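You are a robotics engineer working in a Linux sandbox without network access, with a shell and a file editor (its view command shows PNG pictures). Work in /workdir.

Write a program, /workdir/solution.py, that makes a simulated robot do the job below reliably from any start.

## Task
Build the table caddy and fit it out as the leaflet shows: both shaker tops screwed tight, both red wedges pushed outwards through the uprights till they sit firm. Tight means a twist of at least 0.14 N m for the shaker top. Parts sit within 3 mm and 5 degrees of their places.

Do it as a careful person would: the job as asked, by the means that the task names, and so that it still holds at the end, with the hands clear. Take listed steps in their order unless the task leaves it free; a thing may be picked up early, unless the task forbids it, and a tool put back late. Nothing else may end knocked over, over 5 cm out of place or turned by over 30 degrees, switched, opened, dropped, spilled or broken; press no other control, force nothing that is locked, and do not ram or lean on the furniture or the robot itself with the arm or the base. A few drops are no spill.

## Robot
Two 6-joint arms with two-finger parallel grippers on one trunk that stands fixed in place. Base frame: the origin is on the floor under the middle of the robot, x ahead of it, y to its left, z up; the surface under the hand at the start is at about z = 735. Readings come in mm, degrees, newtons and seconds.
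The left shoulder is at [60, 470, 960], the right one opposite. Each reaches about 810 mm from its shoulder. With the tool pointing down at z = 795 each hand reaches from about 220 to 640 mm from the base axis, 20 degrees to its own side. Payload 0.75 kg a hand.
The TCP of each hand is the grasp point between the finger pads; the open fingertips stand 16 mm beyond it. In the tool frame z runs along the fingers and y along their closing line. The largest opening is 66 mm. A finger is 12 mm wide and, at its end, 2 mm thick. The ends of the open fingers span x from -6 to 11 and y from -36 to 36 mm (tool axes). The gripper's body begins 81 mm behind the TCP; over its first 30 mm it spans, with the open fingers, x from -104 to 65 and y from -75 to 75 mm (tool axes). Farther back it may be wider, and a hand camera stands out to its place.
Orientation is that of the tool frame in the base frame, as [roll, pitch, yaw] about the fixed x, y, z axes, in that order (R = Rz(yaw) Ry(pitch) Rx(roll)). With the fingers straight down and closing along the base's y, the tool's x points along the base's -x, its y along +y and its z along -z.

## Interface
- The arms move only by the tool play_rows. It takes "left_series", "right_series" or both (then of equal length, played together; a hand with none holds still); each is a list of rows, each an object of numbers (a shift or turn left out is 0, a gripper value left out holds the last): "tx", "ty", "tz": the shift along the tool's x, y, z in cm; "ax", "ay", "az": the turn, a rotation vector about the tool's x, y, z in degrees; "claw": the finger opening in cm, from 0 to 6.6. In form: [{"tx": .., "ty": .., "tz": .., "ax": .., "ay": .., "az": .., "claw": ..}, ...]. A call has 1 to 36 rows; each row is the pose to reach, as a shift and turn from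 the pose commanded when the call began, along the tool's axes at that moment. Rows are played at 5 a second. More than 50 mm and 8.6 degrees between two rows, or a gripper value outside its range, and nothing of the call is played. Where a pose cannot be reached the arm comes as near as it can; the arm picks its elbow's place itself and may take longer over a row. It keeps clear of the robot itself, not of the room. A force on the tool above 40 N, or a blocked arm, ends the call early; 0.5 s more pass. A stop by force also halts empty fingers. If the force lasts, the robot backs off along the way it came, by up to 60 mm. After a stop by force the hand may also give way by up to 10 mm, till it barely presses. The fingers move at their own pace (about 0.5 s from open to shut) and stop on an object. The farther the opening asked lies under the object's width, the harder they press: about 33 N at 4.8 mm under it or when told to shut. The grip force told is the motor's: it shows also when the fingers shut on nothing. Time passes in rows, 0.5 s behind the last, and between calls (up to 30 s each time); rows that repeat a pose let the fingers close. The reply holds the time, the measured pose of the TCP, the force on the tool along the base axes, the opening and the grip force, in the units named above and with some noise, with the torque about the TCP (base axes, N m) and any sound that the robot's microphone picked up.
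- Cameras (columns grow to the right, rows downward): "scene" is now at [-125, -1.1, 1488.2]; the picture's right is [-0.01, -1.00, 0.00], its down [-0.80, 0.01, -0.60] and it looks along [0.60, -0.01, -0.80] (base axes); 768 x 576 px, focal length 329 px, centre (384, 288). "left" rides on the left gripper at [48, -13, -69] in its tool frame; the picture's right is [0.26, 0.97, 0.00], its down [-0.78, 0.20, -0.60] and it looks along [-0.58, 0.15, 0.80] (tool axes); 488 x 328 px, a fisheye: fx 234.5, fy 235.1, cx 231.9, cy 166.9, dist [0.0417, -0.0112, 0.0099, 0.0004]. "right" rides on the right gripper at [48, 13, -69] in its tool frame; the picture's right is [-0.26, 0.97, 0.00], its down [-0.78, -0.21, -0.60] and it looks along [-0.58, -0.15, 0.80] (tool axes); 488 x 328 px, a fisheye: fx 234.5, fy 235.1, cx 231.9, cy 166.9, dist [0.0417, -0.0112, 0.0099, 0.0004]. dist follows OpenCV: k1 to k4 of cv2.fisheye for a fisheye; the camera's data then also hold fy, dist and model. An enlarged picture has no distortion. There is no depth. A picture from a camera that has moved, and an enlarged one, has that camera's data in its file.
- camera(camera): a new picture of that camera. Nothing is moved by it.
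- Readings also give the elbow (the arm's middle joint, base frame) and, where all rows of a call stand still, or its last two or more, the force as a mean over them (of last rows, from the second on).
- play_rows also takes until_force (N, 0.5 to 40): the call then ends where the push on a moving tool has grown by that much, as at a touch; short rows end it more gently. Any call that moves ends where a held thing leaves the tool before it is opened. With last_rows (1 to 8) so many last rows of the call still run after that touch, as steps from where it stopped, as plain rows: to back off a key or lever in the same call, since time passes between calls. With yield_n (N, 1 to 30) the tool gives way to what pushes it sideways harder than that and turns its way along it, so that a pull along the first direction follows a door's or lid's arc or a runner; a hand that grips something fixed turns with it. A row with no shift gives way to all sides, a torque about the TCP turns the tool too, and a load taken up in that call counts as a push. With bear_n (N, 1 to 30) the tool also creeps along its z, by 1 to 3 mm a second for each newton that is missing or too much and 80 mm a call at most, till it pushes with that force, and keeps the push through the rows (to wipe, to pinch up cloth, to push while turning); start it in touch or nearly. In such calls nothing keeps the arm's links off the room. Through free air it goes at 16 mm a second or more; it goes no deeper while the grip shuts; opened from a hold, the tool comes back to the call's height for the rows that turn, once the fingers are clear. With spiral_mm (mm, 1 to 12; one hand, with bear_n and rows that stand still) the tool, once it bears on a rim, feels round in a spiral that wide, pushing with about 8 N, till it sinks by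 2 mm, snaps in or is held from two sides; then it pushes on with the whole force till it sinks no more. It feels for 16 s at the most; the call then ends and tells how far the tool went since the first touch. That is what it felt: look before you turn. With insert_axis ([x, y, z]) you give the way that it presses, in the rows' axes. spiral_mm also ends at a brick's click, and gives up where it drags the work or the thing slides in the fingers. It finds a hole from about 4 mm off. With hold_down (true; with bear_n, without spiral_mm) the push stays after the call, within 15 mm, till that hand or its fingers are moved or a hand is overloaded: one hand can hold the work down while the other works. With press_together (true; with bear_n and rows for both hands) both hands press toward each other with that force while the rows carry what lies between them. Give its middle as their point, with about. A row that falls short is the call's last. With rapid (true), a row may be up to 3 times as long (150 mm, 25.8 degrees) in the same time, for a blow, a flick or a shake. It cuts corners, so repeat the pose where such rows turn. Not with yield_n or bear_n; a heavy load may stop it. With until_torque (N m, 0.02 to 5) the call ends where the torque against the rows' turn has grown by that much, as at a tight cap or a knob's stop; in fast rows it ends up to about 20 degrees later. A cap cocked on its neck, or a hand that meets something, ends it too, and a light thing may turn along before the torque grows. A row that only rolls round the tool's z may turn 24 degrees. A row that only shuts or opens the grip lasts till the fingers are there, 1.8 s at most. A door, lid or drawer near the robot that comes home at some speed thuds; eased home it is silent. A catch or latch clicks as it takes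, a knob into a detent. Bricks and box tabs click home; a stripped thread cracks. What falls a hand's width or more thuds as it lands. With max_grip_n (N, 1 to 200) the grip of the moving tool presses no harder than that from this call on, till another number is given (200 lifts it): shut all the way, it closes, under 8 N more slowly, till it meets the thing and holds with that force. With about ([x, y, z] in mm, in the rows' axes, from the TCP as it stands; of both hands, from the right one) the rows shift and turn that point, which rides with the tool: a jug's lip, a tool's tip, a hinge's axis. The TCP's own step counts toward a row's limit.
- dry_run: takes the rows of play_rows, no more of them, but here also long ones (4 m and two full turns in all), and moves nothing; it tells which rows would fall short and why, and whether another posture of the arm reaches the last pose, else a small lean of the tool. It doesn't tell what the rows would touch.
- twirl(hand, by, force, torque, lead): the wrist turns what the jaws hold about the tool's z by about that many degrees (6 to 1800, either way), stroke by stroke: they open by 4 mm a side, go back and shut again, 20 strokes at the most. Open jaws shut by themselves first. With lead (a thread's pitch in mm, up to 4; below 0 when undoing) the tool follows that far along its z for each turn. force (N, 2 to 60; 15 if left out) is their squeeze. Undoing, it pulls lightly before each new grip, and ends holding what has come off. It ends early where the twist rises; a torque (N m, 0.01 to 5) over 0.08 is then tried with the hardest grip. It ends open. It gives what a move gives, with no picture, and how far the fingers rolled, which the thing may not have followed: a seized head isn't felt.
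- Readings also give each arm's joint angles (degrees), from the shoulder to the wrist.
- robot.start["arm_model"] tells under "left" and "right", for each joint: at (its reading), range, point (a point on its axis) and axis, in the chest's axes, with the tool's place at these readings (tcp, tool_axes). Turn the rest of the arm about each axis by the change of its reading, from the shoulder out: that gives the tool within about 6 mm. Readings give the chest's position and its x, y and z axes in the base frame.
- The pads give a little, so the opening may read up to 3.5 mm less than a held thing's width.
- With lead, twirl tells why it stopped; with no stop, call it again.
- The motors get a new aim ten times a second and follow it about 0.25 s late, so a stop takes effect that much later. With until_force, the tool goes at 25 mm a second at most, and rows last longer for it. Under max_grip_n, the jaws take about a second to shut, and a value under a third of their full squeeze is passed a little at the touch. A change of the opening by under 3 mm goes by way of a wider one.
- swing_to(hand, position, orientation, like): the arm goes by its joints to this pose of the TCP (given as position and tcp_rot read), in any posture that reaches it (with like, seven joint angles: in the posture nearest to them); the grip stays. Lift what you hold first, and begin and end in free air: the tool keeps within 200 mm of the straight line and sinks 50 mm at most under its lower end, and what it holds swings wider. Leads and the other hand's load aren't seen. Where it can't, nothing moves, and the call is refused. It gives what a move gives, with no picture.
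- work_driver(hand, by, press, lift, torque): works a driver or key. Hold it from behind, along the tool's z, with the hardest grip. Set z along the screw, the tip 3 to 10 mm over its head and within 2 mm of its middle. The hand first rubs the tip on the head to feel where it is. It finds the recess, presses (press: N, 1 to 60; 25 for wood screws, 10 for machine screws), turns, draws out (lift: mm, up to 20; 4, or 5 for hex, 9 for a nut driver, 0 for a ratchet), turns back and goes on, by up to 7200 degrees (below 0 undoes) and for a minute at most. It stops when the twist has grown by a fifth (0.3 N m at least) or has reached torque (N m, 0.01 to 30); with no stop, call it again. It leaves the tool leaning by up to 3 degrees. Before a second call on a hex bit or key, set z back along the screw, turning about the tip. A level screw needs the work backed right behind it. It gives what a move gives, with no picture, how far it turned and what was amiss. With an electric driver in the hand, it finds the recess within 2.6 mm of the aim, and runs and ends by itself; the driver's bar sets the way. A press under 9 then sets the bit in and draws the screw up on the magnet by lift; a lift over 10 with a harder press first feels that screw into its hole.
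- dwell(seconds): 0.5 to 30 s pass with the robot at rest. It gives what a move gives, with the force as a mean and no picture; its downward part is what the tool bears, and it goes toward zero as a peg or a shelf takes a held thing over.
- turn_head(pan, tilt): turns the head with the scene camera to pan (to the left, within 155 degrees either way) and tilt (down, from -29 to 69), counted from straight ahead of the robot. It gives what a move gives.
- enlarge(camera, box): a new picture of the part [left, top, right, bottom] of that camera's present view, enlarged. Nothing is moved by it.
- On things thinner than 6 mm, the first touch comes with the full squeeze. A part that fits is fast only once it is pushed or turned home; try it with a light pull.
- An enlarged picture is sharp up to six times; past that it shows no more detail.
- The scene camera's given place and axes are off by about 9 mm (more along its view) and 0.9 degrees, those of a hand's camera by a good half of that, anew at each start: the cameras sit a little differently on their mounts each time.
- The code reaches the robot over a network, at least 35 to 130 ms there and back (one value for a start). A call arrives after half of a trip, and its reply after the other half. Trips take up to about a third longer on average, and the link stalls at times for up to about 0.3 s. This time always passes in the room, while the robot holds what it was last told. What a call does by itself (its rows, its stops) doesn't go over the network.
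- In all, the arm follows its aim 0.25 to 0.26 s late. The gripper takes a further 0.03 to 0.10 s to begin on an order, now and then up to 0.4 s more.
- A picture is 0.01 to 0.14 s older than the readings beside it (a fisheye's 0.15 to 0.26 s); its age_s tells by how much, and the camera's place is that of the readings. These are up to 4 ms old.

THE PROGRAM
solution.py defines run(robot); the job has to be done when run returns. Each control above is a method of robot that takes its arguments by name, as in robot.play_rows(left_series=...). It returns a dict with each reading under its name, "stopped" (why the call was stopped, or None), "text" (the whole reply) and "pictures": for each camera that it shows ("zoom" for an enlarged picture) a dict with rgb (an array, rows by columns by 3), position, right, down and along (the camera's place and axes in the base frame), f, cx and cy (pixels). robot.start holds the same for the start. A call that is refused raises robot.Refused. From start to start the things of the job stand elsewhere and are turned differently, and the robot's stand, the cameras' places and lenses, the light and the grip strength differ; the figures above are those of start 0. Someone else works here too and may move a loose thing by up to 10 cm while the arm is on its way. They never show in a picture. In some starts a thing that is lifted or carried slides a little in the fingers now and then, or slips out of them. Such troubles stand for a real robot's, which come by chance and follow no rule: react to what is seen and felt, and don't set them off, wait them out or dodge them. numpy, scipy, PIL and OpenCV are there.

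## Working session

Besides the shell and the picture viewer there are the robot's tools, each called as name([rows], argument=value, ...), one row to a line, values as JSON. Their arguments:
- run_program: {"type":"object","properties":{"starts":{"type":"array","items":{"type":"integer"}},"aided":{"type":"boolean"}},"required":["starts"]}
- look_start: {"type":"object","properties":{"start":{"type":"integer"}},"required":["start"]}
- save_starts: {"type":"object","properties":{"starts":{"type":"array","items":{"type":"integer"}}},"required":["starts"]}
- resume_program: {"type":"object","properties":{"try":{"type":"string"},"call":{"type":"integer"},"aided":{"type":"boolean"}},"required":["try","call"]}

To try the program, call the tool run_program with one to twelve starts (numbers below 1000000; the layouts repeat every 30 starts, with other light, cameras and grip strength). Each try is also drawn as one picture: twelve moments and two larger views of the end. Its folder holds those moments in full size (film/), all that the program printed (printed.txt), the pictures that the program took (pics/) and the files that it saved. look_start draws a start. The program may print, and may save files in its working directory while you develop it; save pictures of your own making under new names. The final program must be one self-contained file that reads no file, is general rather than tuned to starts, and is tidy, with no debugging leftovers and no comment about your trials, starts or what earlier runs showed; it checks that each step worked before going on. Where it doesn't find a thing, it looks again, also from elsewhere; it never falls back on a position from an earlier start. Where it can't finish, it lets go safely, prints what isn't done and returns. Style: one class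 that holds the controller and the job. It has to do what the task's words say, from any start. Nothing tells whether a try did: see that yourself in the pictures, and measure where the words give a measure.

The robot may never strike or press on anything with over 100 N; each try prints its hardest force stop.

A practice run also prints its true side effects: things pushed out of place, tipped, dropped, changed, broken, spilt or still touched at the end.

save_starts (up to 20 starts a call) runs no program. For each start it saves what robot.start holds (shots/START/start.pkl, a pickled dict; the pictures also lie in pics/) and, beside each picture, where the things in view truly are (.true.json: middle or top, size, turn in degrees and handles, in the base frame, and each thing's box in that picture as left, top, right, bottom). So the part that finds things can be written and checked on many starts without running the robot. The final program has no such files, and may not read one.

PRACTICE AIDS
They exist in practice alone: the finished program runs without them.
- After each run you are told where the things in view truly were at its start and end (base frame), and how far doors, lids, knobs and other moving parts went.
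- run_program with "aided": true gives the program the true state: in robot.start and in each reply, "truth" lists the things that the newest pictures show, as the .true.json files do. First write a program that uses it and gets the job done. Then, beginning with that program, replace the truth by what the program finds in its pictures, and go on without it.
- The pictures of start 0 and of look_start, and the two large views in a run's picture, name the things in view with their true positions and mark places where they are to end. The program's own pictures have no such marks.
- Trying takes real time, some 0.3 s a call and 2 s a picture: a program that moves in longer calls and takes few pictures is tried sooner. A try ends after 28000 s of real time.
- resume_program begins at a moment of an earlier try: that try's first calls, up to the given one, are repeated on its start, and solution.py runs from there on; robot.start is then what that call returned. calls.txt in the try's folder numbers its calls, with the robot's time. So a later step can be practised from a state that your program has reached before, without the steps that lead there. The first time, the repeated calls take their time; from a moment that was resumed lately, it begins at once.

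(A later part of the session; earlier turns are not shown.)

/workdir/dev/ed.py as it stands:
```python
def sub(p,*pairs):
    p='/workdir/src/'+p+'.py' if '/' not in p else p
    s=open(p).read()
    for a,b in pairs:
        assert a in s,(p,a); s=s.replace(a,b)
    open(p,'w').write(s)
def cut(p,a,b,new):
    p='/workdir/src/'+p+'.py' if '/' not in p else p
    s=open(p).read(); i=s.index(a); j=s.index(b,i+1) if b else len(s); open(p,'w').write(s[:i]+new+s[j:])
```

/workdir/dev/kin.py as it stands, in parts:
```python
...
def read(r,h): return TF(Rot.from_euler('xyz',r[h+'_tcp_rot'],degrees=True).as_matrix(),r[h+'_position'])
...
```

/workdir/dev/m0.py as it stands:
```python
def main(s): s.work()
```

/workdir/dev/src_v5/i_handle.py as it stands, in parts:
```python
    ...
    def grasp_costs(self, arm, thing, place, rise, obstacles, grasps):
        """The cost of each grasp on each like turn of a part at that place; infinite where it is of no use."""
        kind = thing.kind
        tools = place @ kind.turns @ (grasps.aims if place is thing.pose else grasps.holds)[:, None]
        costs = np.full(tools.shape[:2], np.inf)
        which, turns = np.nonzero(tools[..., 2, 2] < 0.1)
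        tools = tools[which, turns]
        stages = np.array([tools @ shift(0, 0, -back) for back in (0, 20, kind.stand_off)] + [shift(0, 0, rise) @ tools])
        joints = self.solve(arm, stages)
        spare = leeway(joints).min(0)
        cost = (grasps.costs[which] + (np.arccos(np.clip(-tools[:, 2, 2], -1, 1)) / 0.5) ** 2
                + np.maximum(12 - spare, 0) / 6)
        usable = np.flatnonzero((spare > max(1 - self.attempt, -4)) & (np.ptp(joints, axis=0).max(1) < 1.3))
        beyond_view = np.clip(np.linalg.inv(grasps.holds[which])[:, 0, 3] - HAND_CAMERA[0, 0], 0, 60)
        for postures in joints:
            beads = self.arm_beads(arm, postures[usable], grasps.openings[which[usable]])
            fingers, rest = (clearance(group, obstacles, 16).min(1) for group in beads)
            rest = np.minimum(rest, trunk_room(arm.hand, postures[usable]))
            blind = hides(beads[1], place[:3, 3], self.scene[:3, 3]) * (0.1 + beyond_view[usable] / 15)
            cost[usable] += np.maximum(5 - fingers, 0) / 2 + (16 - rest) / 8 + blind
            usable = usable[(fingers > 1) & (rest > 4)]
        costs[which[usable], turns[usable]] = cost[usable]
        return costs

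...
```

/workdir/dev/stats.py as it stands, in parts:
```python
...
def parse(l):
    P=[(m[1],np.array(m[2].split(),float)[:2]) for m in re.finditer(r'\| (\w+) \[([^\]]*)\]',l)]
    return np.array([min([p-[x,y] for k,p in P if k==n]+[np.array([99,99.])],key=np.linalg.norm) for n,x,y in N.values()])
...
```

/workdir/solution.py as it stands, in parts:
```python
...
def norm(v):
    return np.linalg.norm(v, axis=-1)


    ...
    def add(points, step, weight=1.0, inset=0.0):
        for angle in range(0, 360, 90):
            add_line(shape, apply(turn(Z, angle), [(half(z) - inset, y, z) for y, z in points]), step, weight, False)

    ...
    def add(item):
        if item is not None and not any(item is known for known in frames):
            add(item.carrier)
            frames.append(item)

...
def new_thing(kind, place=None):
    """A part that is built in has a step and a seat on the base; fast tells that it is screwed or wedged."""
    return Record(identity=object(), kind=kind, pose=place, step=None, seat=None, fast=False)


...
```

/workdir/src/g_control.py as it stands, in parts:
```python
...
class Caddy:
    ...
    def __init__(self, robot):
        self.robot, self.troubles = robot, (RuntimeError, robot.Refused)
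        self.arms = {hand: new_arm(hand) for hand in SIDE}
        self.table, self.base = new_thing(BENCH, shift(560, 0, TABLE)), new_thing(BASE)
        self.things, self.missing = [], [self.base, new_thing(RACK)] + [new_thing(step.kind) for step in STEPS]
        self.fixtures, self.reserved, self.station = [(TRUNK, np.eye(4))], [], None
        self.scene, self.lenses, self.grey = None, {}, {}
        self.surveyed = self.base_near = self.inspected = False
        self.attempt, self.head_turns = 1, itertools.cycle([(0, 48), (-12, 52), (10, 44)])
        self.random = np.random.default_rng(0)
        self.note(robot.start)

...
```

```bash
cd /workdir && sed -n 1700,2030p solution.py
```

```text
        kind = thing.kind
        tools = place @ kind.turns @ (grasps.aims if place is thing.pose else grasps.holds)[:, None]
        costs = np.full(tools.shape[:2], np.inf)
        which, turns = np.nonzero(tools[..., 2, 2] < 0.1)
        tools = tools[which, turns]
        stages = np.array([tools @ shift(0, 0, -back) for back in (0, 20, kind.stand_off)] + [shift(0, 0, rise) @ tools])
        joints = self.solve(arm, stages)
        spare = leeway(joints).min(0)
        cost = (grasps.costs[which] + (np.arccos(np.clip(-tools[:, 2, 2], -1, 1)) / 0.5) ** 2
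                + np.maximum(12 - spare, 0) / 6)
        usable = np.flatnonzero((spare > max(1 - self.attempt, -4)) & (np.ptp(joints, axis=0).max(1) < 1.3))
        beyond_view = np.clip(np.linalg.inv(grasps.holds[which])[:, 0, 3] - HAND_CAMERA[0, 0], 0, 60)
        for postures in joints:
            beads = self.arm_beads(arm, postures[usable], grasps.openings[which[usable]])
            fingers, rest = (clearance(group, obstacles, 16).min(1) for group in beads)
            rest = np.minimum(rest, trunk_room(arm.hand, postures[usable]))
            blind = hides(beads[1], place[:3, 3], self.scene[:3, 3]) * (0.1 + beyond_view[usable] / 15)
            cost[usable] += np.maximum(5 - fingers, 0) / 2 + (16 - rest) / 8 + blind
            usable = usable[(fingers > 1) & (rest > 4)]
        costs[which[usable], turns[usable]] = cost[usable]
        return costs

    def options(self, thing, place, rise=LIFT, bodies=None, grasps=None):
        obstacles = [*(bodies or self.bodies(thing)), (BENCH.shape, self.table.pose)]
        return np.array([self.grasp_costs(arm, thing, place, rise, obstacles, grasps or thing.kind.grasps)
                         for arm in self.arms.values()])

    def seat_options(self, thing, step, station, bodies=None):
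        seat, entry = station @ step.seat, shift(step.entries[0] * step.way)
        return self.options(thing, seat, 0, bodies) / 2 + self.options(thing, seat @ entry, LIFT, bodies) / 2

    def new_plan(self, thing, side, grasps, which, twin):
        return Record(arm=list(self.arms.values())[side], hold=grasps.holds[which], aim=grasps.aims[which],
                      width=grasps.widths[which], opening=grasps.openings[which], turn=thing.kind.turns[twin],
                      stand_off=thing.kind.stand_off)

    def best_plan(self, thing, picks, place, sets, grasps=None):
        """The cheapest arm and grasp that serve both to pick the part and to set it at that place, if any."""
        total = picks.min(2) + sets.min(2)
        side, which = np.unravel_index(total.argmin(), total.shape)
        if np.isinf(total[side, which]):
            return None
        plan = self.new_plan(thing, side, grasps or thing.kind.grasps, which, picks[side, which].argmin())
        plan.cost, plan.place = total[side, which], place @ thing.kind.turns[sets[side, which].argmin()]
        return plan

    def spots(self, thing, rest, hands):
        """Free places on the table for a part lying so, the handiest for those pairs of arms first."""
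        spots = self.table.pose @ planar(self.random.uniform([-350, -640, 0, 0], [100, 640, 0, 2 * np.pi], (3000, 4))) @ rest
        spots = spots[self.on_table(carried(spots, thing.kind.shape.corners[::3]), 25).all(1)]
        room = clearance(carried(spots, thing.kind.beads), self.bodies(thing) + self.reserved, 70).min(1)
        centres = spots[:, :3] @ [*thing.kind.shape.centre, 1]
        costs = ((70 - room) / 15 + norm(centres - centre_of(thing)) / 300
                 + 4 * ~in_sight(centres, self.scene[:3, 3], self.bodies(thing) + self.reserved)
                 + sum((stretch(centres)[able].min(0) / 70) ** 2 for able in hands))
        order = [k for k in np.argsort(costs) if room[k] > 22][:150]
        return list(zip(spots[order], costs[order]))

    def shelves(self, thing):
        """Places on the built-in plate, over the pot's hole, where one arm can leave a holder for the other."""
        if thing.kind is not HOLDER or not self.occupant(STEPS[2]) or any(pot.step for pot in self.all_of(POT)):
            return []
        return [(self.base.pose @ shift(0, ROUND_ROW, LEVELS[2]) @ turn(Z, angle), 6) for angle in range(0, 90, 15)]

    # ------------------------------------------------------------ handling

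    def reach(self, thing, plan):
        """Brings the open fingers round a part."""
        arm = plan.arm
        thing.pose = thing.pose @ plan.turn
        self.travel(arm, thing.pose @ plan.aim @ shift(0, 0, -plan.stand_off), plan.opening)
        planned = thing.pose
        if not self.sight(thing, arm):
            self.lose(thing)
            self.detect(thing, [self.photograph(arm.hand, centre_of(thing), 150)], thing.kind.rests[:1])
        if thing in self.missing or not alike(thing.kind, thing.pose, planned, 10, 10):
            raise RuntimeError(f"the {thing.kind.name} is not where it was")
        arm.plan = plan
        self.settle(arm, thing.pose @ plan.aim @ shift(0, 0, -19))
        self.glide(arm, thing.pose @ plan.aim, 8, free=False)
        miss = local(thing.pose @ plan.aim, self.tool(arm)[:3, 3])
        if miss[2] < -5 or norm(miss) > 9:
            raise RuntimeError(f"the fingers don't get round the {thing.kind.name}")

    def shut(self, arm):
        self.set_opening(arm, 0)
        if not -4.5 < arm.width - arm.plan.width < 3:
            raise RuntimeError(f"the {arm.hand} hand missed its grasp")

    def take_hold(self, thing, plan):
        arm = plan.arm
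        self.park(self.other(arm))
        self.reach(thing, plan)
        self.shut(arm)
        thing.pose = thing.pose @ plan.aim @ inverse(plan.hold)
        arm.load, arm.grip, plan.origin = thing, inverse(self.tool(arm)) @ thing.pose, thing.pose

    def pick(self, thing, plan, rise=LIFT):
        self.take_hold(thing, plan)
        self.glide(plan.arm, shift(0, 0, rise) @ self.tool(plan.arm), 10)
        self.sight_load(plan.arm)

    def release(self, arm):
        """Opens the fingers and draws them back the way they came."""
        plan, arm.plan, arm.load = arm.plan, None, None
        self.set_opening(arm, max(plan.opening, arm.width + 6))
        self.glide(arm, self.tool(arm) @ shift(0, 0, -plan.stand_off))

    def set_down(self, arm, place, anyhow=False):
        """Puts the load at that place; with anyhow also if it isn't seen, or meets something early."""
        thing = arm.load
        self.travel(arm, shift(0, 0, LIFT) @ place @ inverse(arm.grip))
        with suppress(*[RuntimeError] * anyhow):
            self.sight_load(arm)
        self.settle(arm, shift(0, 0, 19) @ place @ inverse(arm.grip), arm.grip[:3, 3], 1.2)
        self.ease(arm, shift(0, 0, -2) @ place @ inverse(arm.grip), -Z)
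        if thing.pose[2, 3] > place[2, 3] + 7 and not anyhow:
            raise RuntimeError(f"the {thing.kind.name} does not get down")
        self.release(arm)
        thing.pose = place
        if not self.sight(thing, arm):
            raise RuntimeError(f"the {thing.kind.name} did not stay where it was put")

    def set_aside(self, thing, wanted):
        """Moves a part to a free place from which one of the wanted grasps can take it, or else turns it over."""
        picks, plans = self.options(thing, thing.pose), []
        if np.isinf(wanted).all():
            raise RuntimeError(f"no hand can bring the {thing.kind.name} to its place")
        if np.isinf(picks).all() or thing.kind is PLATE:
            return self.uncover(thing, wanted if thing.kind is PLATE else np.zeros_like(wanted))
        hands = [np.isfinite(costs).any((1, 2)) for costs in (picks, wanted)]
        for rest in thing.kind.rests:
            righted = rest[2, 2] > thing.pose[2, 2] + 0.5
            for spot, cost in self.shelves(thing) + self.spots(thing, rest, hands):
                sets = self.options(thing, spot, bodies=self.bodies(thing) + self.reserved)
                plan, sequel = self.best_plan(thing, picks, spot, sets), self.best_plan(thing, sets, spot, wanted)
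                if plan and (sequel or righted):
                    plans.append((cost + plan.cost + (sequel.cost if sequel else 500), plan))
                if sum(cost < 500 for cost, _ in plans) >= 10:
                    break
            if any(cost < 500 for cost, _ in plans):
                break
        if not plans:
            raise RuntimeError(f"there is no place to set the {thing.kind.name} down")
        plan = min(plans, key=lambda pair: pair[0])[1]
        self.pick(thing, plan)
        self.set_down(plan.arm, plan.place)

    def movable(self):
        """The small parts that are not built in."""
        return [thing for thing in self.things if thing.kind not in (BASE, PLATE, RACK, UPRIGHT) and thing.step is None]

    def clear_away(self, thing):
        self.set_aside(thing, self.options(thing, shift(0, 0, 260) @ self.station, 0))

    def uncover(self, thing, wanted):
        """Clears away a neighbour that keeps the wanted grasps from a part."""
        near = sorted(self.movable(), key=lambda other: norm(centre_of(other) - centre_of(thing)))[:4]
        near = [other for other in near if np.isfinite(self.options(other, other.pose).min())]
        for gone in [[other] for other in near] + [near]:
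            if gone and self.best_plan(thing, self.options(thing, thing.pose, bodies=self.bodies(thing, *gone)), thing.pose, wanted):
                return self.clear_away(gone[0])
        self.lose(thing)
        raise RuntimeError(f"the {thing.kind.name} can't be grasped")

    def rub(self, arm, goal, way):
        """Circles round the goal with a light push, so that the load finds its way in."""
        across, middle = unit(np.cross(way, X if abs(way[2]) > 0.7 else Z)), centre_of(arm.load)
        tools = [twisted(goal, np.r_[2.5 * rotation(angle * way) @ across, 0.012 * np.sin(2 * angle) * Z], middle)
                 for angle in np.linspace(0, 3 * np.pi, 13)]
        self.drive(arm, self.solve(arm, np.array(tools + [goal])), free=False)

    def ease(self, arm, goal, way):
        """Moves the load along the way to the goal, rubbing where it catches."""
        def left():
            return (goal - self.tool(arm))[:3, 3] @ way

        def stage(length):
            return shift(min(length - left(), 0) * way) @ goal

        rubs = 0
        while rubs < 2:
            before = left()
            self.glide(arm, stage(26), 4 if before < 15 else 8, free=False)
            if before < 26 and left() < 5:
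                return
            if before - left() < 16:
                rubs += 1
                self.rub(arm, stage(6), way)

    # ------------------------------------------------------------ the base

    def way_to(self, station, margin):
        """The way along which the base best slides there, clear of all that has to stay, if there is one."""
        stay = self.fixtures + [(thing.kind.shape, thing.pose) for thing in self.things if thing.kind in (PLATE, RACK)]
        if clearance(carried(station[None], BASE.beads), stay).min() < max(2 * margin - 2, 4):
            return None
        ways = []
        for start, late, bow in itertools.product(self.base.pose @ BASE.turns, (1, 2.5, 0.4), (0, 30, -30, 60, -60)):
            twist = twist_between(start, station)
            way = np.array([shift(0, bow * np.sin(np.pi * share), 0)
                            @ twisted(start, twist * share ** np.repeat([max(1 / late, 1), max(late, 1)], 3))
                            for share in np.linspace(0, 1, 9)])
            room = clearance(carried(way, BASE.beads), stay, 26).min(1)
            if room.min() > min(10, room[0] - 1, room[-1] - 1):
                ways.append((gap(start, station)[1] / 10 + abs(bow) / 20 + (late != 1) - room.mean(), way))
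        return min(ways, key=lambda pair: pair[0])[1] if ways else None

    def workable(self, station, margin):
        """Whether the arms can bring the plate and tighten the tops on a base that is so near that station."""
        (plate,), nearer, farther = self.all_of(PLATE), shift(-margin * X) @ station, shift(-margin * Y) @ station
        uprights = [(UPRIGHT.shape, farther @ step.seat) for step in STEPS[:2]]
        if not self.best_plan(plate, self.options(plate, plate.pose, bodies=self.fixtures), farther,
                              self.seat_options(plate, STEPS[2], farther, self.fixtures + uprights)):
            return False
        for step in [step for step in STEPS if step.kind is SHAKER]:
            others = [(other.kind.shape, nearer @ other.seat) for other in STEPS
                      if other.kind not in (BAR, WEDGE) and norm(other.seat[:2, 3] - step.seat[:2, 3]) > 1]
            if not self.pair_of_holds(nearer @ step.seat, self.fixtures + others, (margin + 7) / 3):
                return False
        return True

    def plan_way(self):
        """A way for the base to where both arms best reach its seats, with the round holes to the robot."""
        left, right = (apply(calibrated_frames(hand, arm.unknowns)[1], shoulder(hand)) for hand, arm in self.arms.items())
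        chest = planar([*(left + right)[:2] / 2, TABLE, np.arctan2(right[0] - left[0], left[1] - right[1])])
        steps = np.array(list(itertools.product(range(-3, 13), range(-20, 21), [0], range(-4, 4))))
        steps = steps[np.argsort(norm(steps / [3, 6, 1, 2]))]
        stations = chest @ planar(steps * [5, 5, 0, np.radians(3)] + HANDIEST)
        stations = stations[self.on_table(carried(stations, BASE.beads)[..., :3], 4).all(1)]
        for margin, station in itertools.product((8, 4, 0), stations):
            way = self.way_to(station, margin)
            if way is not None and self.workable(station, margin) and self.workable(station, 0):
                return way
        raise RuntimeError("there is no place to build the caddy")

    def hinders(self, thing):
        """Whether a part that can be grasped now is in the caddy's way, or would be hemmed in when its turn comes."""
        room = clearance(carried(thing.pose[None], thing.kind.beads), self.reserved, 200).min()
        cost = self.options(thing, thing.pose).min() if room < 200 else np.inf
        built = list(itertools.takewhile(lambda body: body[0] is not thing.kind.shape, self.reserved))
        return np.isfinite(cost) and (room < 18 or self.options(thing, thing.pose, bodies=self.bodies(thing) + built).min() > cost + 5)

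    def make_room(self, way):
        """Keeps free the base's way and the caddy's place at its end."""
        self.station = way[-1]
        self.reserved = [(BASE.shape, place) for place in way] + [(step.kind.shape, way[-1] @ step.seat) for step in STEPS]
        for _ in range(10):
            hindering = [thing for thing in self.movable() if foot_of(thing) < TABLE + 8 and self.hinders(thing)]
            if not hindering:
                return
            self.clear_away(min(hindering, key=lambda thing: self.options(thing, thing.pose).min()))
            self.review()

    def drag(self, way):
        """Slides the base along the way as far as one grasp can take it, best by the end that has farther to go."""
        costs = np.cumsum([self.options(self.base, place, 0) for place in way], 0)
        tools = way[:, None, None] @ BASE.turns @ BASE.grasps.holds[:, None]
        joints = np.stack([self.solve(arm, tools) for arm in self.arms.values()], 1)
        costs[1:][np.maximum.accumulate(np.abs(np.diff(joints, axis=0)).max(-1)) > 1] = np.inf
        count = np.isfinite(costs).any((1, 2, 3)).sum()
        if count < 2:
            raise RuntimeError("the base can't be grasped")
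        costs = costs[count - 1] / count - norm((tools[count - 1] - tools[0])[..., :3, 3]) / 4
        side, which, twin = np.unravel_index(costs.argmin(), costs.shape)
        plan = self.new_plan(self.base, side, BASE.grasps, which, twin)
        arm = plan.arm
        self.take_hold(self.base, plan)
        path = self.solve(arm, way[:count] @ plan.turn @ inverse(arm.grip))
        self.drive(arm, self.paced(arm, path, 8), free=False)
        # The soft arm trails the dragged base: make up for that, then take the strain off.
        self.drive(arm, np.linspace(path[-1], 2 * path[-1] - arm.joints, 4), free=False)
        self.drive(arm, [arm.joints], free=False)
        self.release(arm)
        if not self.sight(self.base, arm, 8):
            raise RuntimeError("the base did not follow")

    def place_base(self):
        """Draws the base to where the arms can build on it."""
        self.review()
        for thing in list(self.missing):
            if not self.find(thing, self.overview()) and thing.kind in (BASE, PLATE, HOLDER, BAR):
                raise RuntimeError(f"the {thing.kind.name} is not to be found")
        way = self.plan_way()
        self.make_room(way)
        for drags in range(7):
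            misses = [norm(self.base.pose[:3, 3] - place[:3, 3]) + 2.5 * misfit(BASE, self.base.pose, place)[1] for place in way]
            here = min(np.argmin(misses), len(way) - 2)
            self.base.pose = nearest_turn(BASE, self.base.pose, way[here])
            if misses[-1] < 20 and self.workable(self.base.pose, 2 if misses[-1] > 5 and drags < 4 else 0):
                self.base_near = True
                return
            self.drag(np.array([self.base.pose, *way[here + 1:]]))
        raise RuntimeError("the base could not be drawn near")

    # ------------------------------------------------------------ building

    def occupant(self, step):
        return next((thing for thing in self.things if thing.step is step), None)

    def guides(self, step):
        """The built-in parts into or onto which that step's part goes."""
        things = [thing for thing in self.all_of(step.guide) if thing.seat is not None]
        return [thing for thing in things if thing.seat[0, 3] * step.seat[0, 3] >= 0]

    def in_line(self, step, seat, distance):
        """The pose so far before the seat that is in line with the guides as they were measured."""
        goal, guides = self.base.pose @ seat @ shift(distance * step.way), self.guides(step)
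        if not guides or step.guide is PLATE and distance < 5:
            return goal
        points = apply(goal, [guide.seat[0, 3] * (len(guides) - 1) * seat[0, :3] for guide in guides])
        moves = np.array([apply(guide.pose @ inverse(self.base.pose @ guide.seat), point) - point
                          for guide, point in zip(guides, points)]) * [1, 1, 0]
        spin = np.cross(points[-1] - points[0], moves[-1] - moves[0]) / (2 * POST) ** 2
        return twisted(goal, np.r_[moves.mean(0), spin])

    def short_of(self, thing, step):
        """How far a part is before its seat, and how far beside the way to it."""
        offset = local(self.base.pose @ step.seat, thing.pose[:3, 3])
        distance = offset @ unit(step.way)
        return distance, norm(offset - distance * unit(step.way))

    def entered(self, thing, step):
        distance, aside = self.short_of(thing, step)
        return (-12 < distance < max(step.entries[0] - 12, step.entries[0] / 2 + 1) and aside < 9
                and misfit(thing.kind, thing.pose, self.base.pose @ step.seat)[1] < 20)

    def fit_in(self, arm, step, seat):
        """Threads the load past each of its entries and on to its seat."""
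        thing, way = arm.load, -unit((self.base.pose @ seat)[:3, :3] @ step.way)
```

```bash
cd /workdir && sed -n 2030,2335p solution.py
```

```text
        def tool_at(distance):
            return self.in_line(step, seat, distance) @ inverse(arm.grip)

        def past(entry):
            return self.short_of(thing, step)[0] < max(entry - 4, step.stop + 5)

        for entry in step.entries:
            if entry != step.entries[0] and not past(entry + 12):
                self.ease(arm, tool_at(entry + 5), way)
            for _ in itertools.takewhile(lambda _: not past(entry), range(4)):
                self.settle(arm, tool_at(entry + 6), arm.grip[:3, 3], 1.5)
                self.sight_load(arm)
                self.settle(arm, tool_at(entry + 3), arm.grip[:3, 3])
                self.ease(arm, tool_at(max(entry - 9, step.stop)), way)
                self.sight_load(arm)
            if not past(entry):
                raise RuntimeError(f"the {step.name} does not go in")
        for _ in itertools.takewhile(lambda _: not past(0), range(3)):
            if step.guide is PLATE:
                self.ease(arm, tool_at(4), way)
                self.sight_load(arm)
                self.settle(arm, tool_at(2), arm.grip[:3, 3])
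            self.ease(arm, tool_at(step.stop), way)
            self.sight_load(arm)
        if not self.entered(thing, step):
            raise RuntimeError(f"the {step.name} does not go in")

    def choose(self, step):
        """A part for the step and how to grasp it; if need be, one is first laid out anew."""
        things, seat = [thing for thing in self.all_of(step.kind) if thing.step is None], self.base.pose @ step.seat
        sets = self.seat_options(things[0], step, self.base.pose)
        for _ in range(4):
            picks = [self.options(thing, thing.pose) for thing in things]
            plans = [(thing, self.best_plan(thing, pick, seat, sets)) for thing, pick in zip(things, picks)]
            if any(plan for _, plan in plans):
                return min([pair for pair in plans if pair[1]], key=lambda pair: pair[1].cost)
            self.set_aside(things[np.argmin([pick.min() for pick in picks])], sets)
        raise RuntimeError(f"no grasp brings the {step.name} to its place")

    def enrol(self, thing, step):
        """Counts a part as built in if it sits well; a wedge need only have entered."""
        slack = 0.3 * self.attempt
        seat = self.base.pose @ step.seat
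        if (self.entered(thing, step) and self.short_of(thing, step)[1] < 3 + slack and lean(thing.pose) < 6
                if step.kind in (TOP, WEDGE) else alike(thing.kind, thing.pose, seat, 2.1 + slack, 3.3 + slack)):
            thing.step, thing.seat = step, inverse(self.base.pose) @ nearest_turn(thing.kind, seat, thing.pose)
        return thing.step is step

    def install(self, step):
        """Puts in the step's part, or sets right one that has got stuck or sits askew."""
        self.review()
        self.make_room([self.base.pose])
        if all(thing.step for thing in self.all_of(step.kind)):
            if not self.find(next(thing for thing in self.missing if thing.kind is step.kind), self.overview()):
                raise RuntimeError(f"the {step.name} is not to be found")
        thing = next((thing for thing in self.all_of(step.kind) if thing.step is None and self.entered(thing, step)), None)
        if thing is None:
            thing, plan = self.choose(step)
            seat = inverse(self.base.pose) @ plan.place
            self.pick(thing, plan)
            self.travel(plan.arm, shift(0, 0, LIFT - 6) @ self.in_line(step, seat, step.entries[0] + 6) @ inverse(plan.arm.grip))
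        elif self.sight(thing) and self.enrol(thing, step):
            return
        else:
            picks = self.options(thing, thing.pose, 5)
            plan = self.best_plan(thing, picks, thing.pose, picks + self.options(
                thing, nearest_turn(thing.kind, self.base.pose @ step.seat, thing.pose), 5))
            if plan is None:
                raise RuntimeError(f"the {step.name} sits askew and can't be grasped")
            self.take_hold(thing, plan)
            seat = nearest_turn(thing.kind, step.seat, inverse(self.base.pose) @ thing.pose)
        self.sight_load(plan.arm)
        self.fit_in(plan.arm, step, seat)
        self.release(plan.arm)
        if not (self.sight(thing, plan.arm, 2) and self.enrol(thing, step)):
            raise RuntimeError(f"the {step.name} does not sit right")

    # ------------------------------------------------------------ screwing

    def holds_round(self, arm, point, tilts, sweep, obstacles, least=5):
        """Tool poses at that point of a round part from which the hand can sweep so many steps of 5 degrees."""
        tools = (shift(point) @ np.array([turn(Z, angle) for angle in range(0, 360, 5)])
                 @ np.array([DOWN @ turn(Y, tilt) @ shift(-FINGERTIP) for tilt in tilts])[:, None])
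        joints = self.solve(arm, np.array([tools, tools @ shift(0, 0, -TOP.stand_off)]))
        good = (leeway(joints).min(0) > 0) & (np.abs(joints[0] - joints[1]).max(-1) < 0.8)
        room = np.where(good, 5 + leeway(joints[0]), -99)
        for postures in joints[:, good]:
            fingers, rest = (clearance(beads, obstacles, 20).min(1) for beads in self.arm_beads(arm, postures, SCREW_OPENING))
            room[good] = np.min([room[good], fingers + 4, rest, trunk_room(arm.hand, postures) + 1], 0)
        room = np.min([np.roll(room, k, 1) for k in range(sweep + 1)], 0)
        room[np.abs(joints[0] - np.roll(joints[0], sweep, 1)).max(-1) > 0.15 * sweep + 0.1] = -99
        rows, columns = np.nonzero(room > least)
        beads = [part for k in {0, sweep} for fingers, rest in [self.arm_beads(arm, joints[0][rows, columns - k], SCREW_OPENING)]
                 for part in (fingers[:, np.tile(FINGER_BEADS[:, 2] < -5, 2)], rest)]
        return Record(arm=arm, tools=tools[rows, columns], beads=np.concatenate(beads, 1),
                      merits=np.minimum(room[rows, columns], 13) - np.abs(tilts)[rows] / (12 if sweep else 40))

    def pair_of_holds(self, shaker, obstacles, least):
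        """(arm, tool pose) for a hand on a shaker at that pose and for one on its top, with at least so much room."""
        best, obstacles = (-np.inf, None), obstacles + [(BENCH.shape, self.table.pose)]
        for holder, turner in itertools.permutations(self.arms.values()):
            holds = self.holds_round(holder, shaker[:3, 3] + 53 * Z, [-70, -65, -60, -55, 50, 55, 60, 65, 70], 0,
                                     obstacles, least)
            turns = self.holds_round(turner, shaker[:3, 3] + (TOP_HOME + 12) * Z, [-40, -30, -20, 20, 30], 4,
                                     obstacles, least)
            flat = turns.beads.reshape(-1, 4)
            for tool, beads, merit in zip(holds.tools, holds.beads, holds.merits) if len(flat) else ():
                gaps = (cdist(flat[:, :3], beads[:, :3]) - flat[:, 3:] - beads[:, 3]).reshape(len(turns.tools), -1).min(1)
                merits = np.where(gaps > 6 + 1.6 * least, np.minimum(gaps, 18) + turns.merits + merit, -np.inf)
                if merits.max() > best[0]:
                    best = merits.max(), [(holder, tool), (turner, turns.tools[merits.argmax()])]
        return best[1]

    def clasp(self, thing, arm, tool):
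        """Grasps a shaker or its top with the tool turned so, and returns the hold on its upright axis."""
        hold = shift(-thing.pose[:3, 3]) @ tool
        self.travel(arm, tool @ shift(0, 0, -TOP.stand_off), SCREW_OPENING)
        if not self.sight(thing, arm, 1):
            raise RuntimeError(f"the {thing.kind.name} is not where it was")
        arm.plan = Record(opening=SCREW_OPENING, width=42, stand_off=TOP.stand_off)
        self.settle(arm, shift(thing.pose[:3, 3]) @ hold @ shift(0, 0, -19))
        self.settle(arm, shift(thing.pose[:3, 3]) @ hold)
        self.shut(arm)
        return hold

    def top_height(self, top, shaker, arm=None):
        """Measures how high a top is on its shaker."""
        if not self.sight(top, arm, 2):
            raise RuntimeError("the shaker top has come off")
        height = top.pose[2, 3] - shaker.pose[2, 3]
        top.seat[2, 3] = shaker.seat[2, 3] + height
        return height

    def run_down(self, top, shaker, height):
        """Screws a top down with one hand; pressing on it keeps the shaker from turning along."""
        obstacles = self.bodies(top, shaker) + [(BENCH.shape, self.table.pose)]
        holds = max((self.holds_round(arm, shaker.pose[:3, 3] + (TOP_HOME + 14) * Z, range(-30, 31, 10), STROKE // 5, obstacles)
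                     for arm in self.arms.values()), key=lambda holds: holds.merits.max(initial=-99))
        if not len(holds.tools):
            raise RuntimeError("no hand can turn the shaker top")
        arm = holds.arm
        self.park(self.other(arm))
        hold = self.clasp(top, arm, pose(holds.tools[holds.merits.argmax()], top.pose[:3, 3] + 12 * Z) @ shift(-FINGERTIP))
        angles = np.r_[0, 0, np.linspace(0, STROKE, 12), STROKE, STROKE]
        for stroke in range(int((height - TOP_HOME) / PITCH * 360 / STROKE) + 3):
            heights = np.maximum(height + 0.7 - (stroke * STROKE + angles) * PITCH / 360, TOP_HOME + 0.4)
            path = self.solve(arm, np.array([shift(shaker.pose[:3, 3] + z * Z) @ turn(Z, -angle) @ hold
                                             for z, angle in zip(heights, angles)]))
            if stroke:
                self.regrip(arm, path[2:-2])
            self.drive(arm, path, free=False, forces=np.outer([6, 12] + [16] * 12 + [9, 3], -Z))
        self.release(arm)
        top.pose = pose(top.pose, shaker.pose[:3, 3] + (TOP_HOME + 0.5) * Z)
        return self.top_height(top, shaker, arm)

    def regrip(self, arm, path):
        """Opens, goes back to the start of the stroke and shuts again."""
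        self.set_opening(arm, SCREW_OPENING)
        self.drive(arm, path[::-1])
        self.settle(arm, self.tool(arm, path[0]), within=1.2)
        self.shut(arm)

    def tighten(self, top, shaker):
        """Holds the shaker with one hand and turns the top with the other till it is tight in two strokes running."""
        pair = next(filter(None, (self.pair_of_holds(shaker.pose, self.bodies(top, shaker), least) for least in (5, 3, 1))), None)
        if not pair:
            raise RuntimeError("the hands can't hold the shaker and its top at once")
        (holder, tool), (turner, other_tool) = pair
        other_hold = shift(-shaker.pose[:3, 3] - TOP_HOME * Z) @ other_tool
        self.park(turner)
        self.clasp(shaker, holder, tool)
        hold = self.clasp(top, turner, shift(top.pose[:3, 3]) @ other_hold)
        path = self.solve(turner, shift(top.pose[:3, 3]) @ np.array([turn(Z, -angle) for angle in range(0, 21, 2)]) @ hold)
        tight, twists = [], []
        while len(tight) < 8 and tight[-2:] != [True, True]:
            if twists:
                self.regrip(turner, path[:len(twists) + 1:2])
            twists = []
            for joints in itertools.takewhile(lambda _: max(twists, default=0) < FULL_TWIST, path[1:]):
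                self.drive(turner, [joints], free=False)
                twists.append((self.reply[f"{turner.hand}_ft_torque"][2] - self.reply[f"{holder.hand}_ft_torque"][2]) / 2)
            tight.append(twists[-1] >= FULL_TWIST or np.sort(twists)[-3] > TIGHT_TWIST)
        self.release(turner)
        self.park(turner)
        self.release(holder)
        return self.top_height(top, shaker, holder) < TOP_HOME + 1.5 and all(tight[-2:])

    def screw(self, step):
        top, (shaker,) = self.occupant(step), self.guides(step)
        height = top.pose[2, 3] - shaker.pose[2, 3]
        for _ in range(3):
            height = self.run_down(top, shaker, height)
            if height < TOP_HOME + 1.2:
                top.fast = self.tighten(top, shaker)
                return

    # ------------------------------------------------------------ wedging

    def drive_wedge(self, step):
        """Squeezes the wedge's head towards the upright, a millimetre at a time, till the grip meets resistance."""
        wedge = self.occupant(step)
        seated = new_thing(WEDGE, self.in_line(step, step.seat, 0))
        costs = self.options(wedge, seated.pose, 0, grasps=SQUEEZES)
        plan = self.best_plan(wedge, costs, seated.pose, costs, SQUEEZES)
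        if plan is None:
            raise RuntimeError(f"no hand can push the {step.name} home")
        arm = plan.arm
        self.park(self.other(arm))
        self.travel(arm, seated.pose @ plan.hold @ shift(0, 0, -plan.stand_off), plan.opening)
        if not self.sight(wedge, arm, 2):
            raise RuntimeError(f"the {step.name} is not where it was")
        arm.plan, goal = plan, self.in_line(step, step.seat, 0) @ plan.hold
        short = max(self.short_of(wedge, step)[0], 0)
        wide = self.in_line(step, step.seat, short / 2) @ plan.hold
        self.settle(arm, wide @ shift(0, 0, -15))
        self.settle(arm, wide)
        self.glide(arm, goal, opening=plan.width + 8, free=False)
        for opening in plan.width + np.array([3, 1, 0, -1, -2, -3, -4]):
            self.set_opening(arm, opening)
            if opening < plan.width and self.reply[f"{arm.hand}_grasp_force"] > FIRM:
                break
        firm = self.reply[f"{arm.hand}_grasp_force"] > FIRM
        self.release(arm)
        wedge.fast = self.sight(wedge, arm, 2) and self.short_of(wedge, step)[0] < (0.3 if firm else -2)

    # ------------------------------------------------------------ the whole job

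    def check_caddy(self):
        """Looks the caddy over with the arms away; what has left its seat counts as not built in."""
        if not (self.sight(self.base) or self.sight(self.base, mm=25)):
            raise RuntimeError("the caddy is not where it was")
        hidden = [shaker for top in self.all_of(TOP) if top.step for shaker in self.guides(top.step)]
        for thing in [thing for thing in self.things if thing.seat is not None and thing not in hidden]:
            if not self.sight(thing, mm=1.5):
                self.lose(thing)
            elif not alike(thing.kind, thing.pose, self.base.pose @ thing.seat, 5, 6):
                thing.step, thing.seat, thing.fast = None, None, False
            elif thing.kind is WEDGE and self.short_of(thing, thing.step)[0] > 0.3:
                thing.fast = False

    def inspect(self):
        self.park(*self.arms.values())
        self.check_caddy()
        self.inspected = all(action == self.inspect for _, action in self.duties())

    def duties(self):
        """What is still to do, in the leaflet's order, as (words, action) pairs."""
        if not self.surveyed:
            yield "finding the parts", self.survey
        for arm in self.arms.values():
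            if len(arm.fixes) < FIXES:
                yield f"calibrating the {arm.hand} arm", partial(self.calibrate, arm)
        if not self.base_near:
            yield "drawing the base near", self.place_base
        for step in STEPS:
            thing = self.occupant(step)
            if thing is None:
                yield step.name, partial(self.install, step)
            if step.kind in (TOP, WEDGE) and not (thing and thing.fast):
                yield f"fastening the {step.name}", partial(self.screw if step.kind is TOP else self.drive_wedge, step)
        if not self.inspected:
            yield "checking the caddy", self.inspect

    def let_go(self, arm, here):
        """Leaves the load where the caddy bears it, else where it came from or on what is under it here, and draws back."""
        if arm.load is not None and arm.width < arm.plan.width / 2:
            arm.load = None
        thing = arm.load
        if thing not in (None, self.base) and not any(self.entered(thing, step) for step in STEPS if step.kind is thing.kind):
            if not here:
                return self.set_down(arm, arm.plan.origin, anyhow=True)
            with suppress(*self.troubles):
                self.ease(arm, shift(0, 0, TABLE - foot_of(thing)) @ self.tool(arm), -Z)
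        if arm.plan is not None:
            self.release(arm)

    def recover(self):
        """Frees and parks the hands after a trouble, and sees what has become of the caddy."""
        arms = sorted(self.arms.values(), key=lambda arm: -self.tool(arm)[2, 3])
        for attempt, arm in itertools.product(range(4), arms):
            with suppress(*self.troubles):
                self.let_go(arm, attempt > 1)
                self.park(arm)
        if self.base_near:
            with suppress(*self.troubles):
                self.check_caddy()

    def work(self):
        attempts = Counter()
        while duty := next(self.duties(), None):
            words, action = duty
            self.attempt = attempts[words] = attempts[words] + 1
            if self.attempt > PATIENCE:
                break
            try:
                action()
            except self.troubles as trouble:
                print(f"{words}: {trouble}")
                self.recover()
        left = [words for words, _ in self.duties()]
        print(f"Not done: {', '.join(left)}." if left else "The caddy is built and fitted out.")


def run(robot):
    Caddy(robot).work()
```

```bash
cd /workdir && python3 - <<'E'
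exec(open('dev/ed.py').read())
sub('i_handle',('''        """The cost of each grasp on each like turn of a part at that place; infinite where it is of no use."""
        kind = thing.kind
        tools = place @ kind.turns @ (grasps.aims if place is thing.pose else grasps.holds)[:, None]
''','''        """The cost of each grasp on each like turn of a part at that place; infinite where it is of no use."""
        kind, picking_up = thing.kind, place is thing.pose
        tools = place @ kind.turns @ (grasps.aims if picking_up else grasps.holds)[:, None]
'''))
sub('g_control',("(RuntimeError, robot.Refused)","(RuntimeError, ValueError, robot.Refused)"))
E
head -c 120 src/f_find.py | cat -A | head -3; head -c 120 src/e_parts.py | cat -A | head -4; cat build.py
```

```text
# ---------------------------------------------------------------- finding parts$
$
def silhouettes(view, camera, bodies):# ---------------------------------------------------------------- parts$
$
def resting(shape, up):$
    """The pose in whiimport sys,glob,pickle
# build.py final | build.py main_file [run_dir call]
src=''.join(open(f).read() for f in sorted(glob.glob('/workdir/src/[a-y]_*.py')))
if sys.argv[1]=='final': src+=open('/workdir/src/z_run.py').read()
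else:
    src+=open('/workdir/dev/spy.py').read()+open(sys.argv[1]).read()
    if len(sys.argv)>2: src+='\nSTATE=%r\n'%pickle.load(open(f'/workdir/runs/{sys.argv[2]}/log.pkl','rb'))['states'][int(sys.argv[3])]
compile(src,'solution.py','exec'); open('/workdir/solution.py','w').write(src)
```

```bash
cd /workdir && printf '\n\n' >> src/e_parts.py && python3 build.py final && grep -n -B4 "finding parts" solution.py | head; python3 - <<'E'
import ast,re
s=open('/workdir/solution.py').read(); t=ast.parse(s)
names=set()
for n in ast.walk(t):
    if isinstance(n,(ast.FunctionDef,ast.ClassDef)): names.add(n.name)
for n in t.body:
    if isinstance(n,ast.Assign):
        for m in ast.walk(n.targets[0]):
            if isinstance(m,ast.Name): names.add(m.id)
    if isinstance(n,(ast.Import,ast.ImportFrom)):
        for a in n.names: names.add(a.asname or a.name)
print([n for n in names if len(re.findall(r'\b%s\b'%n,s))<2])
# attributes stored but never loaded
st=set();ld=set()
for n in ast.walk(t):
    if isinstance(n,ast.Attribute): (st if isinstance(n.ctx,ast.Store) else ld).add(n.attr)
    if isinstance(n,ast.Call) and getattr(n.func,'id','')=='Record':
        for k in n.keywords: st.add(k.arg)
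print(st-ld)
# unused locals / args
for f in ast.walk(t):
    if isinstance(f,ast.FunctionDef):
        sto={a.arg for a in f.args.args}|{n.id for n in ast.walk(f) if isinstance(n,ast.Name) and isinstance(n.ctx,ast.Store)}
        lod={n.id for n in ast.walk(f) if isinstance(n,ast.Name) and isinstance(n.ctx,ast.Load)}
        u=sto-lod-{'_'}
        if u: print(f.name,u)
print(max(map(len,s.split('\n'))), sum(len(l)>120 for l in s.split('\n')))
E
```

```text
923-         *new_steps(BAR, 0, 0, 186, UPRIGHT, [43]),
924-         *new_steps(WEDGE, 100.5, 0, 200, UPRIGHT, [26], way=(-1, 0, 0.07), stop=2)]
925-
926-
927:# ---------------------------------------------------------------- finding parts
['run', '__init__']
{'rgb', 'identity', 'sightings', 'surprise'}
tool {'self'}
solve {'self'}
tool_doubt {'self'}
accept {'self'}
135 33
```

```bash
cd /workdir && grep -n "rgb\|sightings\|surprise" dev/spy.py dev/m0.py dev/lib.py | cut -c1-200; grep -n "rgb=\|result.sightings\|surprise\|identity" src/*.py
```

```text
dev/spy.py:45:        s.log('measure',[v.camera[0] for v in views],'m%.2f n%d s%.1f %.1fs'%(r.match,r.count,r.surprise,time.time()-t0),'tool %s'%(twist_between(r.tool.start,r.tool.pose)*U6).round(1) i
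dev/spy.py:49:            im=v.rgb[:,:,::-1].copy()
dev/spy.py:50:            for g in r.sightings:
dev/lib.py:5:def draw(sightings,view=None,scale=1,crop=None):
dev/lib.py:6:    view=view or sightings[0].view
dev/lib.py:7:    im=cv2.resize(view.rgb[:,:,::-1],None,fx=scale,fy=scale,interpolation=cv2.INTER_CUBIC).copy()
dev/lib.py:9:    for s in sightings:
dev/lib.py:29:    """groups: lists of sightings with .key ; makers[key](params)->shape. Gauss-Newton on dims with poses eliminated."""
dev/lib.py:112:    f=sorted(glob.glob(f'/workdir/runs/{run}/pics/*.png'),key=lambda x:int(x.split('/')[-1].split('_')[0]))[k+2][:-3]+'json'; p=json.load(open(f)); p['rgb']=np.array(Image.open(f[:-4]+'
src/c_vision.py:17:    return Record(rgb=picture["rgb"], lab=lab, tint=logs[..., :2] - logs[..., 1:], distances=None,
src/c_vision.py:292:                  covariance=np.linalg.inv(precision), surprise=float(norm(unknowns)))
src/g_control.py:28:    return Record(identity=object(), kind=kind, pose=place, step=None, seat=None, fast=False)
src/h_see.py:50:        result.sightings, result.tool, result.things = sightings, arm and tools[arm.hand], []
```

```bash
cd /workdir && cat dev/spy.py dev/m0.py | cut -c1-260
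```

```text
# ================================================================ development harness
import time, pickle, traceback, os, io, sys
def _refs(): return {**{k:v for k,v in globals().items() if k.isupper() and isinstance(v,Record)},**{'S%d'%i:v for i,v in enumerate(STEPS)},**{k+'.shape':v.shape for k,v in globals().items() if k.isupper() and isinstance(v,Record) and hasattr(v,'shape')}}
def freeze(s):
    ids={id(v):k for k,v in _refs().items()}; f=io.BytesIO()
    class P(pickle.Pickler):
        def persistent_id(p,o): return ids.get(id(o))
    d={k:v for k,v in vars(s).items() if k not in ('robot','troubles','reply','servo','states','t0','events') and not callable(v)}
    d['lenses']={k:Record(focal=v.focal,centre=v.centre,bend=v.bend,size=v.size) for k,v in s.lenses.items()}
    P(f).dump(d); return f.getvalue()
def thaw(s,b):
    R=_refs()
    class U(pickle.Unpickler):
        def persistent_load(u,k): return R[k]
    vars(s).update(U(io.BytesIO(b)).load())
    for h,a in s.arms.items(): vars(a).update({**vars(new_arm(h)),**vars(a)})
    for t in s.things+s.missing: vars(t).update({**vars(new_thing(None)),**vars(t)})
np.set_printoptions(precision=2,suppress=True,linewidth=200)
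KN={'caddy base':BASE,'pierced plate':PLATE,'handle bar':BAR,'dark upright':UPRIGHT,'lacquered holder':HOLDER,'red wedge':WEDGE,'spice shaker':SHAKER,'shaker top':TOP,'toothpick pot':POT}
ALLK={k.name:k for k in [*KN.values(),RACK,BENCH]}
U6=np.array([1,1,1,57.3,57.3,57.3])
class Counted:
    def __init__(s,r): s.r=r; s.n=0; s.start=r.start; s.Refused=r.Refused; s.truth=None; s.t=0; s.wall=0
    def __getattr__(s,k):
        def f(**a):
            s.n+=1; t0=time.time(); r=getattr(s.r,k)(**a); s.wall+=time.time()-t0; s.t=r.get('t',s.t)
            if r.get('truth'): s.truth=r['truth']
            if r.get('stopped') or 'sound' in r['text'] or 'out of reach' in r['text']: s.spy.event(k,r['stopped'],'|',' '.join(l for l in r['text'].split('\n') if not l.startswith(('left_','right_','chest','head','t:')))[:400])
            return r
        return f
class Spy(Caddy):
    verbose=False
    def __init__(s,robot):
        super().__init__(Counted(robot)); s.t0=time.time(); s.servo=[]; os.makedirs('dbg',exist_ok=True); s.states={}; s.events=[]; s.robot.spy=s
    def log(s,*a): print('[%d %.0fs]'%(s.robot.n,s.robot.t),*a)
    def save(s): s.states[s.robot.n]=freeze(s)
    def restore(s,b):
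        thaw(s,b)
        s.note(s.robot.dwell(seconds=0.5))
    def note(s,r):
        if 'left_position' in r: super().note(r)
    def measure(s,views,doubts,arm=None,wide=True):
        t0=time.time(); r=super().measure(views,doubts,arm,wide)
        s.log('measure',[v.camera[0] for v in views],'m%.2f n%d s%.1f %.1fs'%(r.match,r.count,r.surprise,time.time()-t0),'tool %s'%(twist_between(r.tool.start,r.tool.pose)*U6).round(1) if arm else '',
              *['| %s m%.2f n%d %s'%(e.thing.kind.name,e.match,e.count,(twist_between(e.thing.pose,e.pose)*U6).round(1)) for e,(_,d) in zip(r.things,doubts) if d.shape[1] and e.count])
        ims=[]
        for v in views:
            im=v.rgb[:,:,::-1].copy()
            for g in r.sightings:
                if g.view is v and g.count:
                    for p,f in zip(project(v,local(g.camera.pose,apply(g.body.pose,g.points))),g.found): cv2.circle(im,(int(p[0]*16),int(p[1]*16)),12,(0,255,0) if f>0.5 else (255,0,255),-1,cv2.LINE_AA,4)
            ims.append(np.pad(im,((0,576-len(im)),(0,0),(0,0))))
        cv2.imwrite('dbg/%04d.jpg'%s.robot.n,np.hstack(ims),[1,85])
        return r
    def detect(s,t,*a,**k):
        r=super().detect(t,*a,**k); s.log('detect',t.kind.name,r and (centre_of(t).round(1),round(heading(t.pose),1),round(lean(t.pose)))); return r
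    def lose(s,t): s.event('LOST',t.kind.name); super().lose(t)
    def event(s,*a): s.log('!!',*a); s.events.append('%d %s'%(s.robot.n,' '.join(map(str,a))[:70]))
    def set_opening(s,arm,o):
        super().set_opening(arm,o)
        if o<46 and o!=14: s.log('  grip',o,'w',arm.width,'F',s.reply[arm.hand+'_grasp_force'])
    def recover(s):
        s.event(sys.exc_info()[1],[f.name for f in traceback.extract_tb(sys.exc_info()[2]) if f.name!='f'][2:]); s.truths(); super().recover()
    def enrol(s,t,st):
        r=super().enrol(t,st); s.log('enrol',st.name,r,np.round(misfit(t.kind,t.pose,s.base.pose@st.seat),1)); s.truths(t.kind.name.split()[-1]); return r
    def top_height(s,*a):
        h=super().top_height(*a); s.log('height %.1f'%h); s.truths('shaker'); return h
    def drive(s,arm,path,opening=None,free=True,forces=(0,0,0),**o):
        q0=arm.joints; p0=arm.bias.copy(); super().drive(arm,path,opening,free,forces,**o)
        e=twist_between(s.tool(arm,path[-1]),s.tool(arm))*U6
        s.servo.append(dict(n=s.robot.n,h=arm.hand,q0=q0,path=path,q=arm.joints,push=p0,way=arm.way.copy(),free=free,load=arm.load and arm.load.kind.name,F=s.reply[arm.hand+'_ft_force'],T=s.reply[arm.hand+'_ft_torque']))
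        if s.verbose or not free and len(path)!=2: s.log('  drive',arm.hand[0],len(path),'' if free else 'contact','err',e.round(1),'dq',np.degrees(arm.joints-path[-1]),'F',s.reply[arm.hand+'_ft_force'],'T',s.reply[arm.hand+'_ft_torque'],*(['oT',s.reply[s.othe
    def truths(s,only=''):
        T=s.robot.camera(camera='scene').get('truth') or []
        for t in T:
            if t['name']=='caddy base': s.tb=shift(*t['centre'][:2],t['foot_top_z'][0])@turn(Z,t['yaw']-180*(np.sin(np.radians(t['yaw']))>0))
        s.T=T
        if T and hasattr(s,'tb'): s.log('TRUTH base',s.tb[:3,3],round(heading(s.tb)),*['| %s %s z%s y%d t%s'%(t['name'].split()[-1],local(s.tb,t['centre'])[:2].round(1),t['foot_top_z'][0]-735,(t['yaw']-heading(s.tb)+180)%360-180,t['tilt']) for t in T if t['nam
        if s.base.pose is not None: s.log('SEEN',*['| %s %s t%.1f'%(t.kind.name.split()[-1],local(s.base.pose,t.pose[:3,3]).round(1),lean(t.pose)) for t in s.things if t.seat is not None and only in t.kind.name])
    def verdict(s):
        s.truths(); out=[]
        for st in STEPS if s.T else []:
            want=s.tb@st.seat@shift(0,0,-5.7*(st.kind is TOP)); E=[]
            for t in s.T:
                if KN.get(t['name']) is st.kind:
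                    p=shift(*t['centre'][:2],t['foot_top_z'][0])@turn(Z,t['yaw']); E.append((norm(p[:3,3]-want[:3,3]),max(misfit(st.kind,p,want)[1],t['tilt']),local(want,p[:3,3])[0]))
            e=min(E,default=(-1,-1,0)); out.append(st.kind.name.split()[-1][:2]+('%.1f'%e[0] if st.kind is not WEDGE else '%+.1f(%.1f)'%(e[2],e[0]))+('/%.0f'%e[1] if e[1]>1.5 else ''))
        return ' '.join(out)
    def finish(s):
        v=s.verdict(); s.log('wall %.0f robot %.0f'%(time.time()-s.t0,s.robot.wall)); pickle.dump(dict(servo=s.servo,states=s.states),open('log.pkl','wb'))
        print('\n'*3+' '*2500); print('EVENTS',' ; '.join(e[:60] for e in s.events if 'dropped' not in e)[:900]); print('END',next(s.duties(),['ok'])[0],v,'wall %.0f'%(time.time()-s.t0))
def traced(name):
    g=getattr(Spy,name)
    def f(s,*a,**k):
        s.save()
        s.log('>>',name,*[getattr(x,'hand',None) or getattr(x,'name',None) or x.kind.name for x in a if isinstance(x,Record) and (hasattr(x,'hand') or hasattr(x,'name') or hasattr(x,'kind'))])
        return g(s,*a,**k)
    setattr(Spy,name,f)
for _n in 'survey calibrate place_base pick set_aside set_down drag install fit_in release recover screw run_down tighten drive_wedge inspect find rub'.split(): traced(_n)
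def run(robot):
    s=Spy(robot)
    try:
        if 'STATE' in globals(): s.restore(STATE)
        main(s)
    except Exception: print(traceback.format_exc())
    s.save(); s.finish()
def main(s): s.work()
```

```bash
cd /workdir && python3 - <<'E'
exec(open('dev/ed.py').read())
sub('c_vision',('Record(rgb=picture["rgb"], lab=lab,','Record(lab=lab,'),("covariance=np.linalg.inv(precision), surprise=float(norm(unknowns)))","covariance=np.linalg.inv(precision))"))
sub('h_see',("result.sightings, result.tool, result.things = sightings, arm and tools[arm.hand], []","result.tool, result.things = arm and tools[arm.hand], []"))
sub('g_control',('''    """A part that is built in has a step and a seat on the base; fast tells that it is screwed or wedged."""
''','''    """A part, equal only to itself. Built in, it has a step and a seat on the base; screwed or wedged, it is fast."""
'''))
open('dev/hooks.py','w').write('''def hooks(src):
    for a,b in (('Record(lab=lab,','Record(rgb=picture["rgb"], lab=lab,'),("covariance=np.linalg.inv(precision))","covariance=np.linalg.inv(precision), surprise=float(norm(unknowns)), sightings=sightings)")):
        src=src.replace(a,b)
    return src
''')
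b=open('build.py').read().replace("    src+=open('/workdir/dev/spy.py')","    exec(open('/workdir/dev/hooks.py').read()); src=hooks(src)\n    src+=open('/workdir/dev/spy.py')")
open('build.py','w').write(b)
E
head -4 dev/lib.py | cut -c1-250; python3 build.py dev/m0.py && grep -c "surprise=" solution.py; python3 build.py final; grep -c "surprise" solution.py
```

```text
import glob,pickle,sys,time
_src=''.join(open(_f).read() for _f in sorted(glob.glob('/workdir/src/[a-y]_*.py'))); open('/tmp/all.py','w').write(_src)
exec(compile(_src,'/tmp/all.py','exec'))
np.set_printoptions(precision=2,suppress=True,linewidth=170)
1
0
```

```bash
cd /workdir && python3 - <<'E'
b=open('dev/lib.py').read().replace("; open('/tmp/all.py','w')","; exec(open('/workdir/dev/hooks.py').read()); _src=hooks(_src); open('/tmp/all.py','w')",1)
open('dev/lib.py','w').write(b)
E
rm -rf dev/src_v6; cp -r src dev/src_v6; cp solution.py dev/final_v6.py
```

```text
(no output)
```

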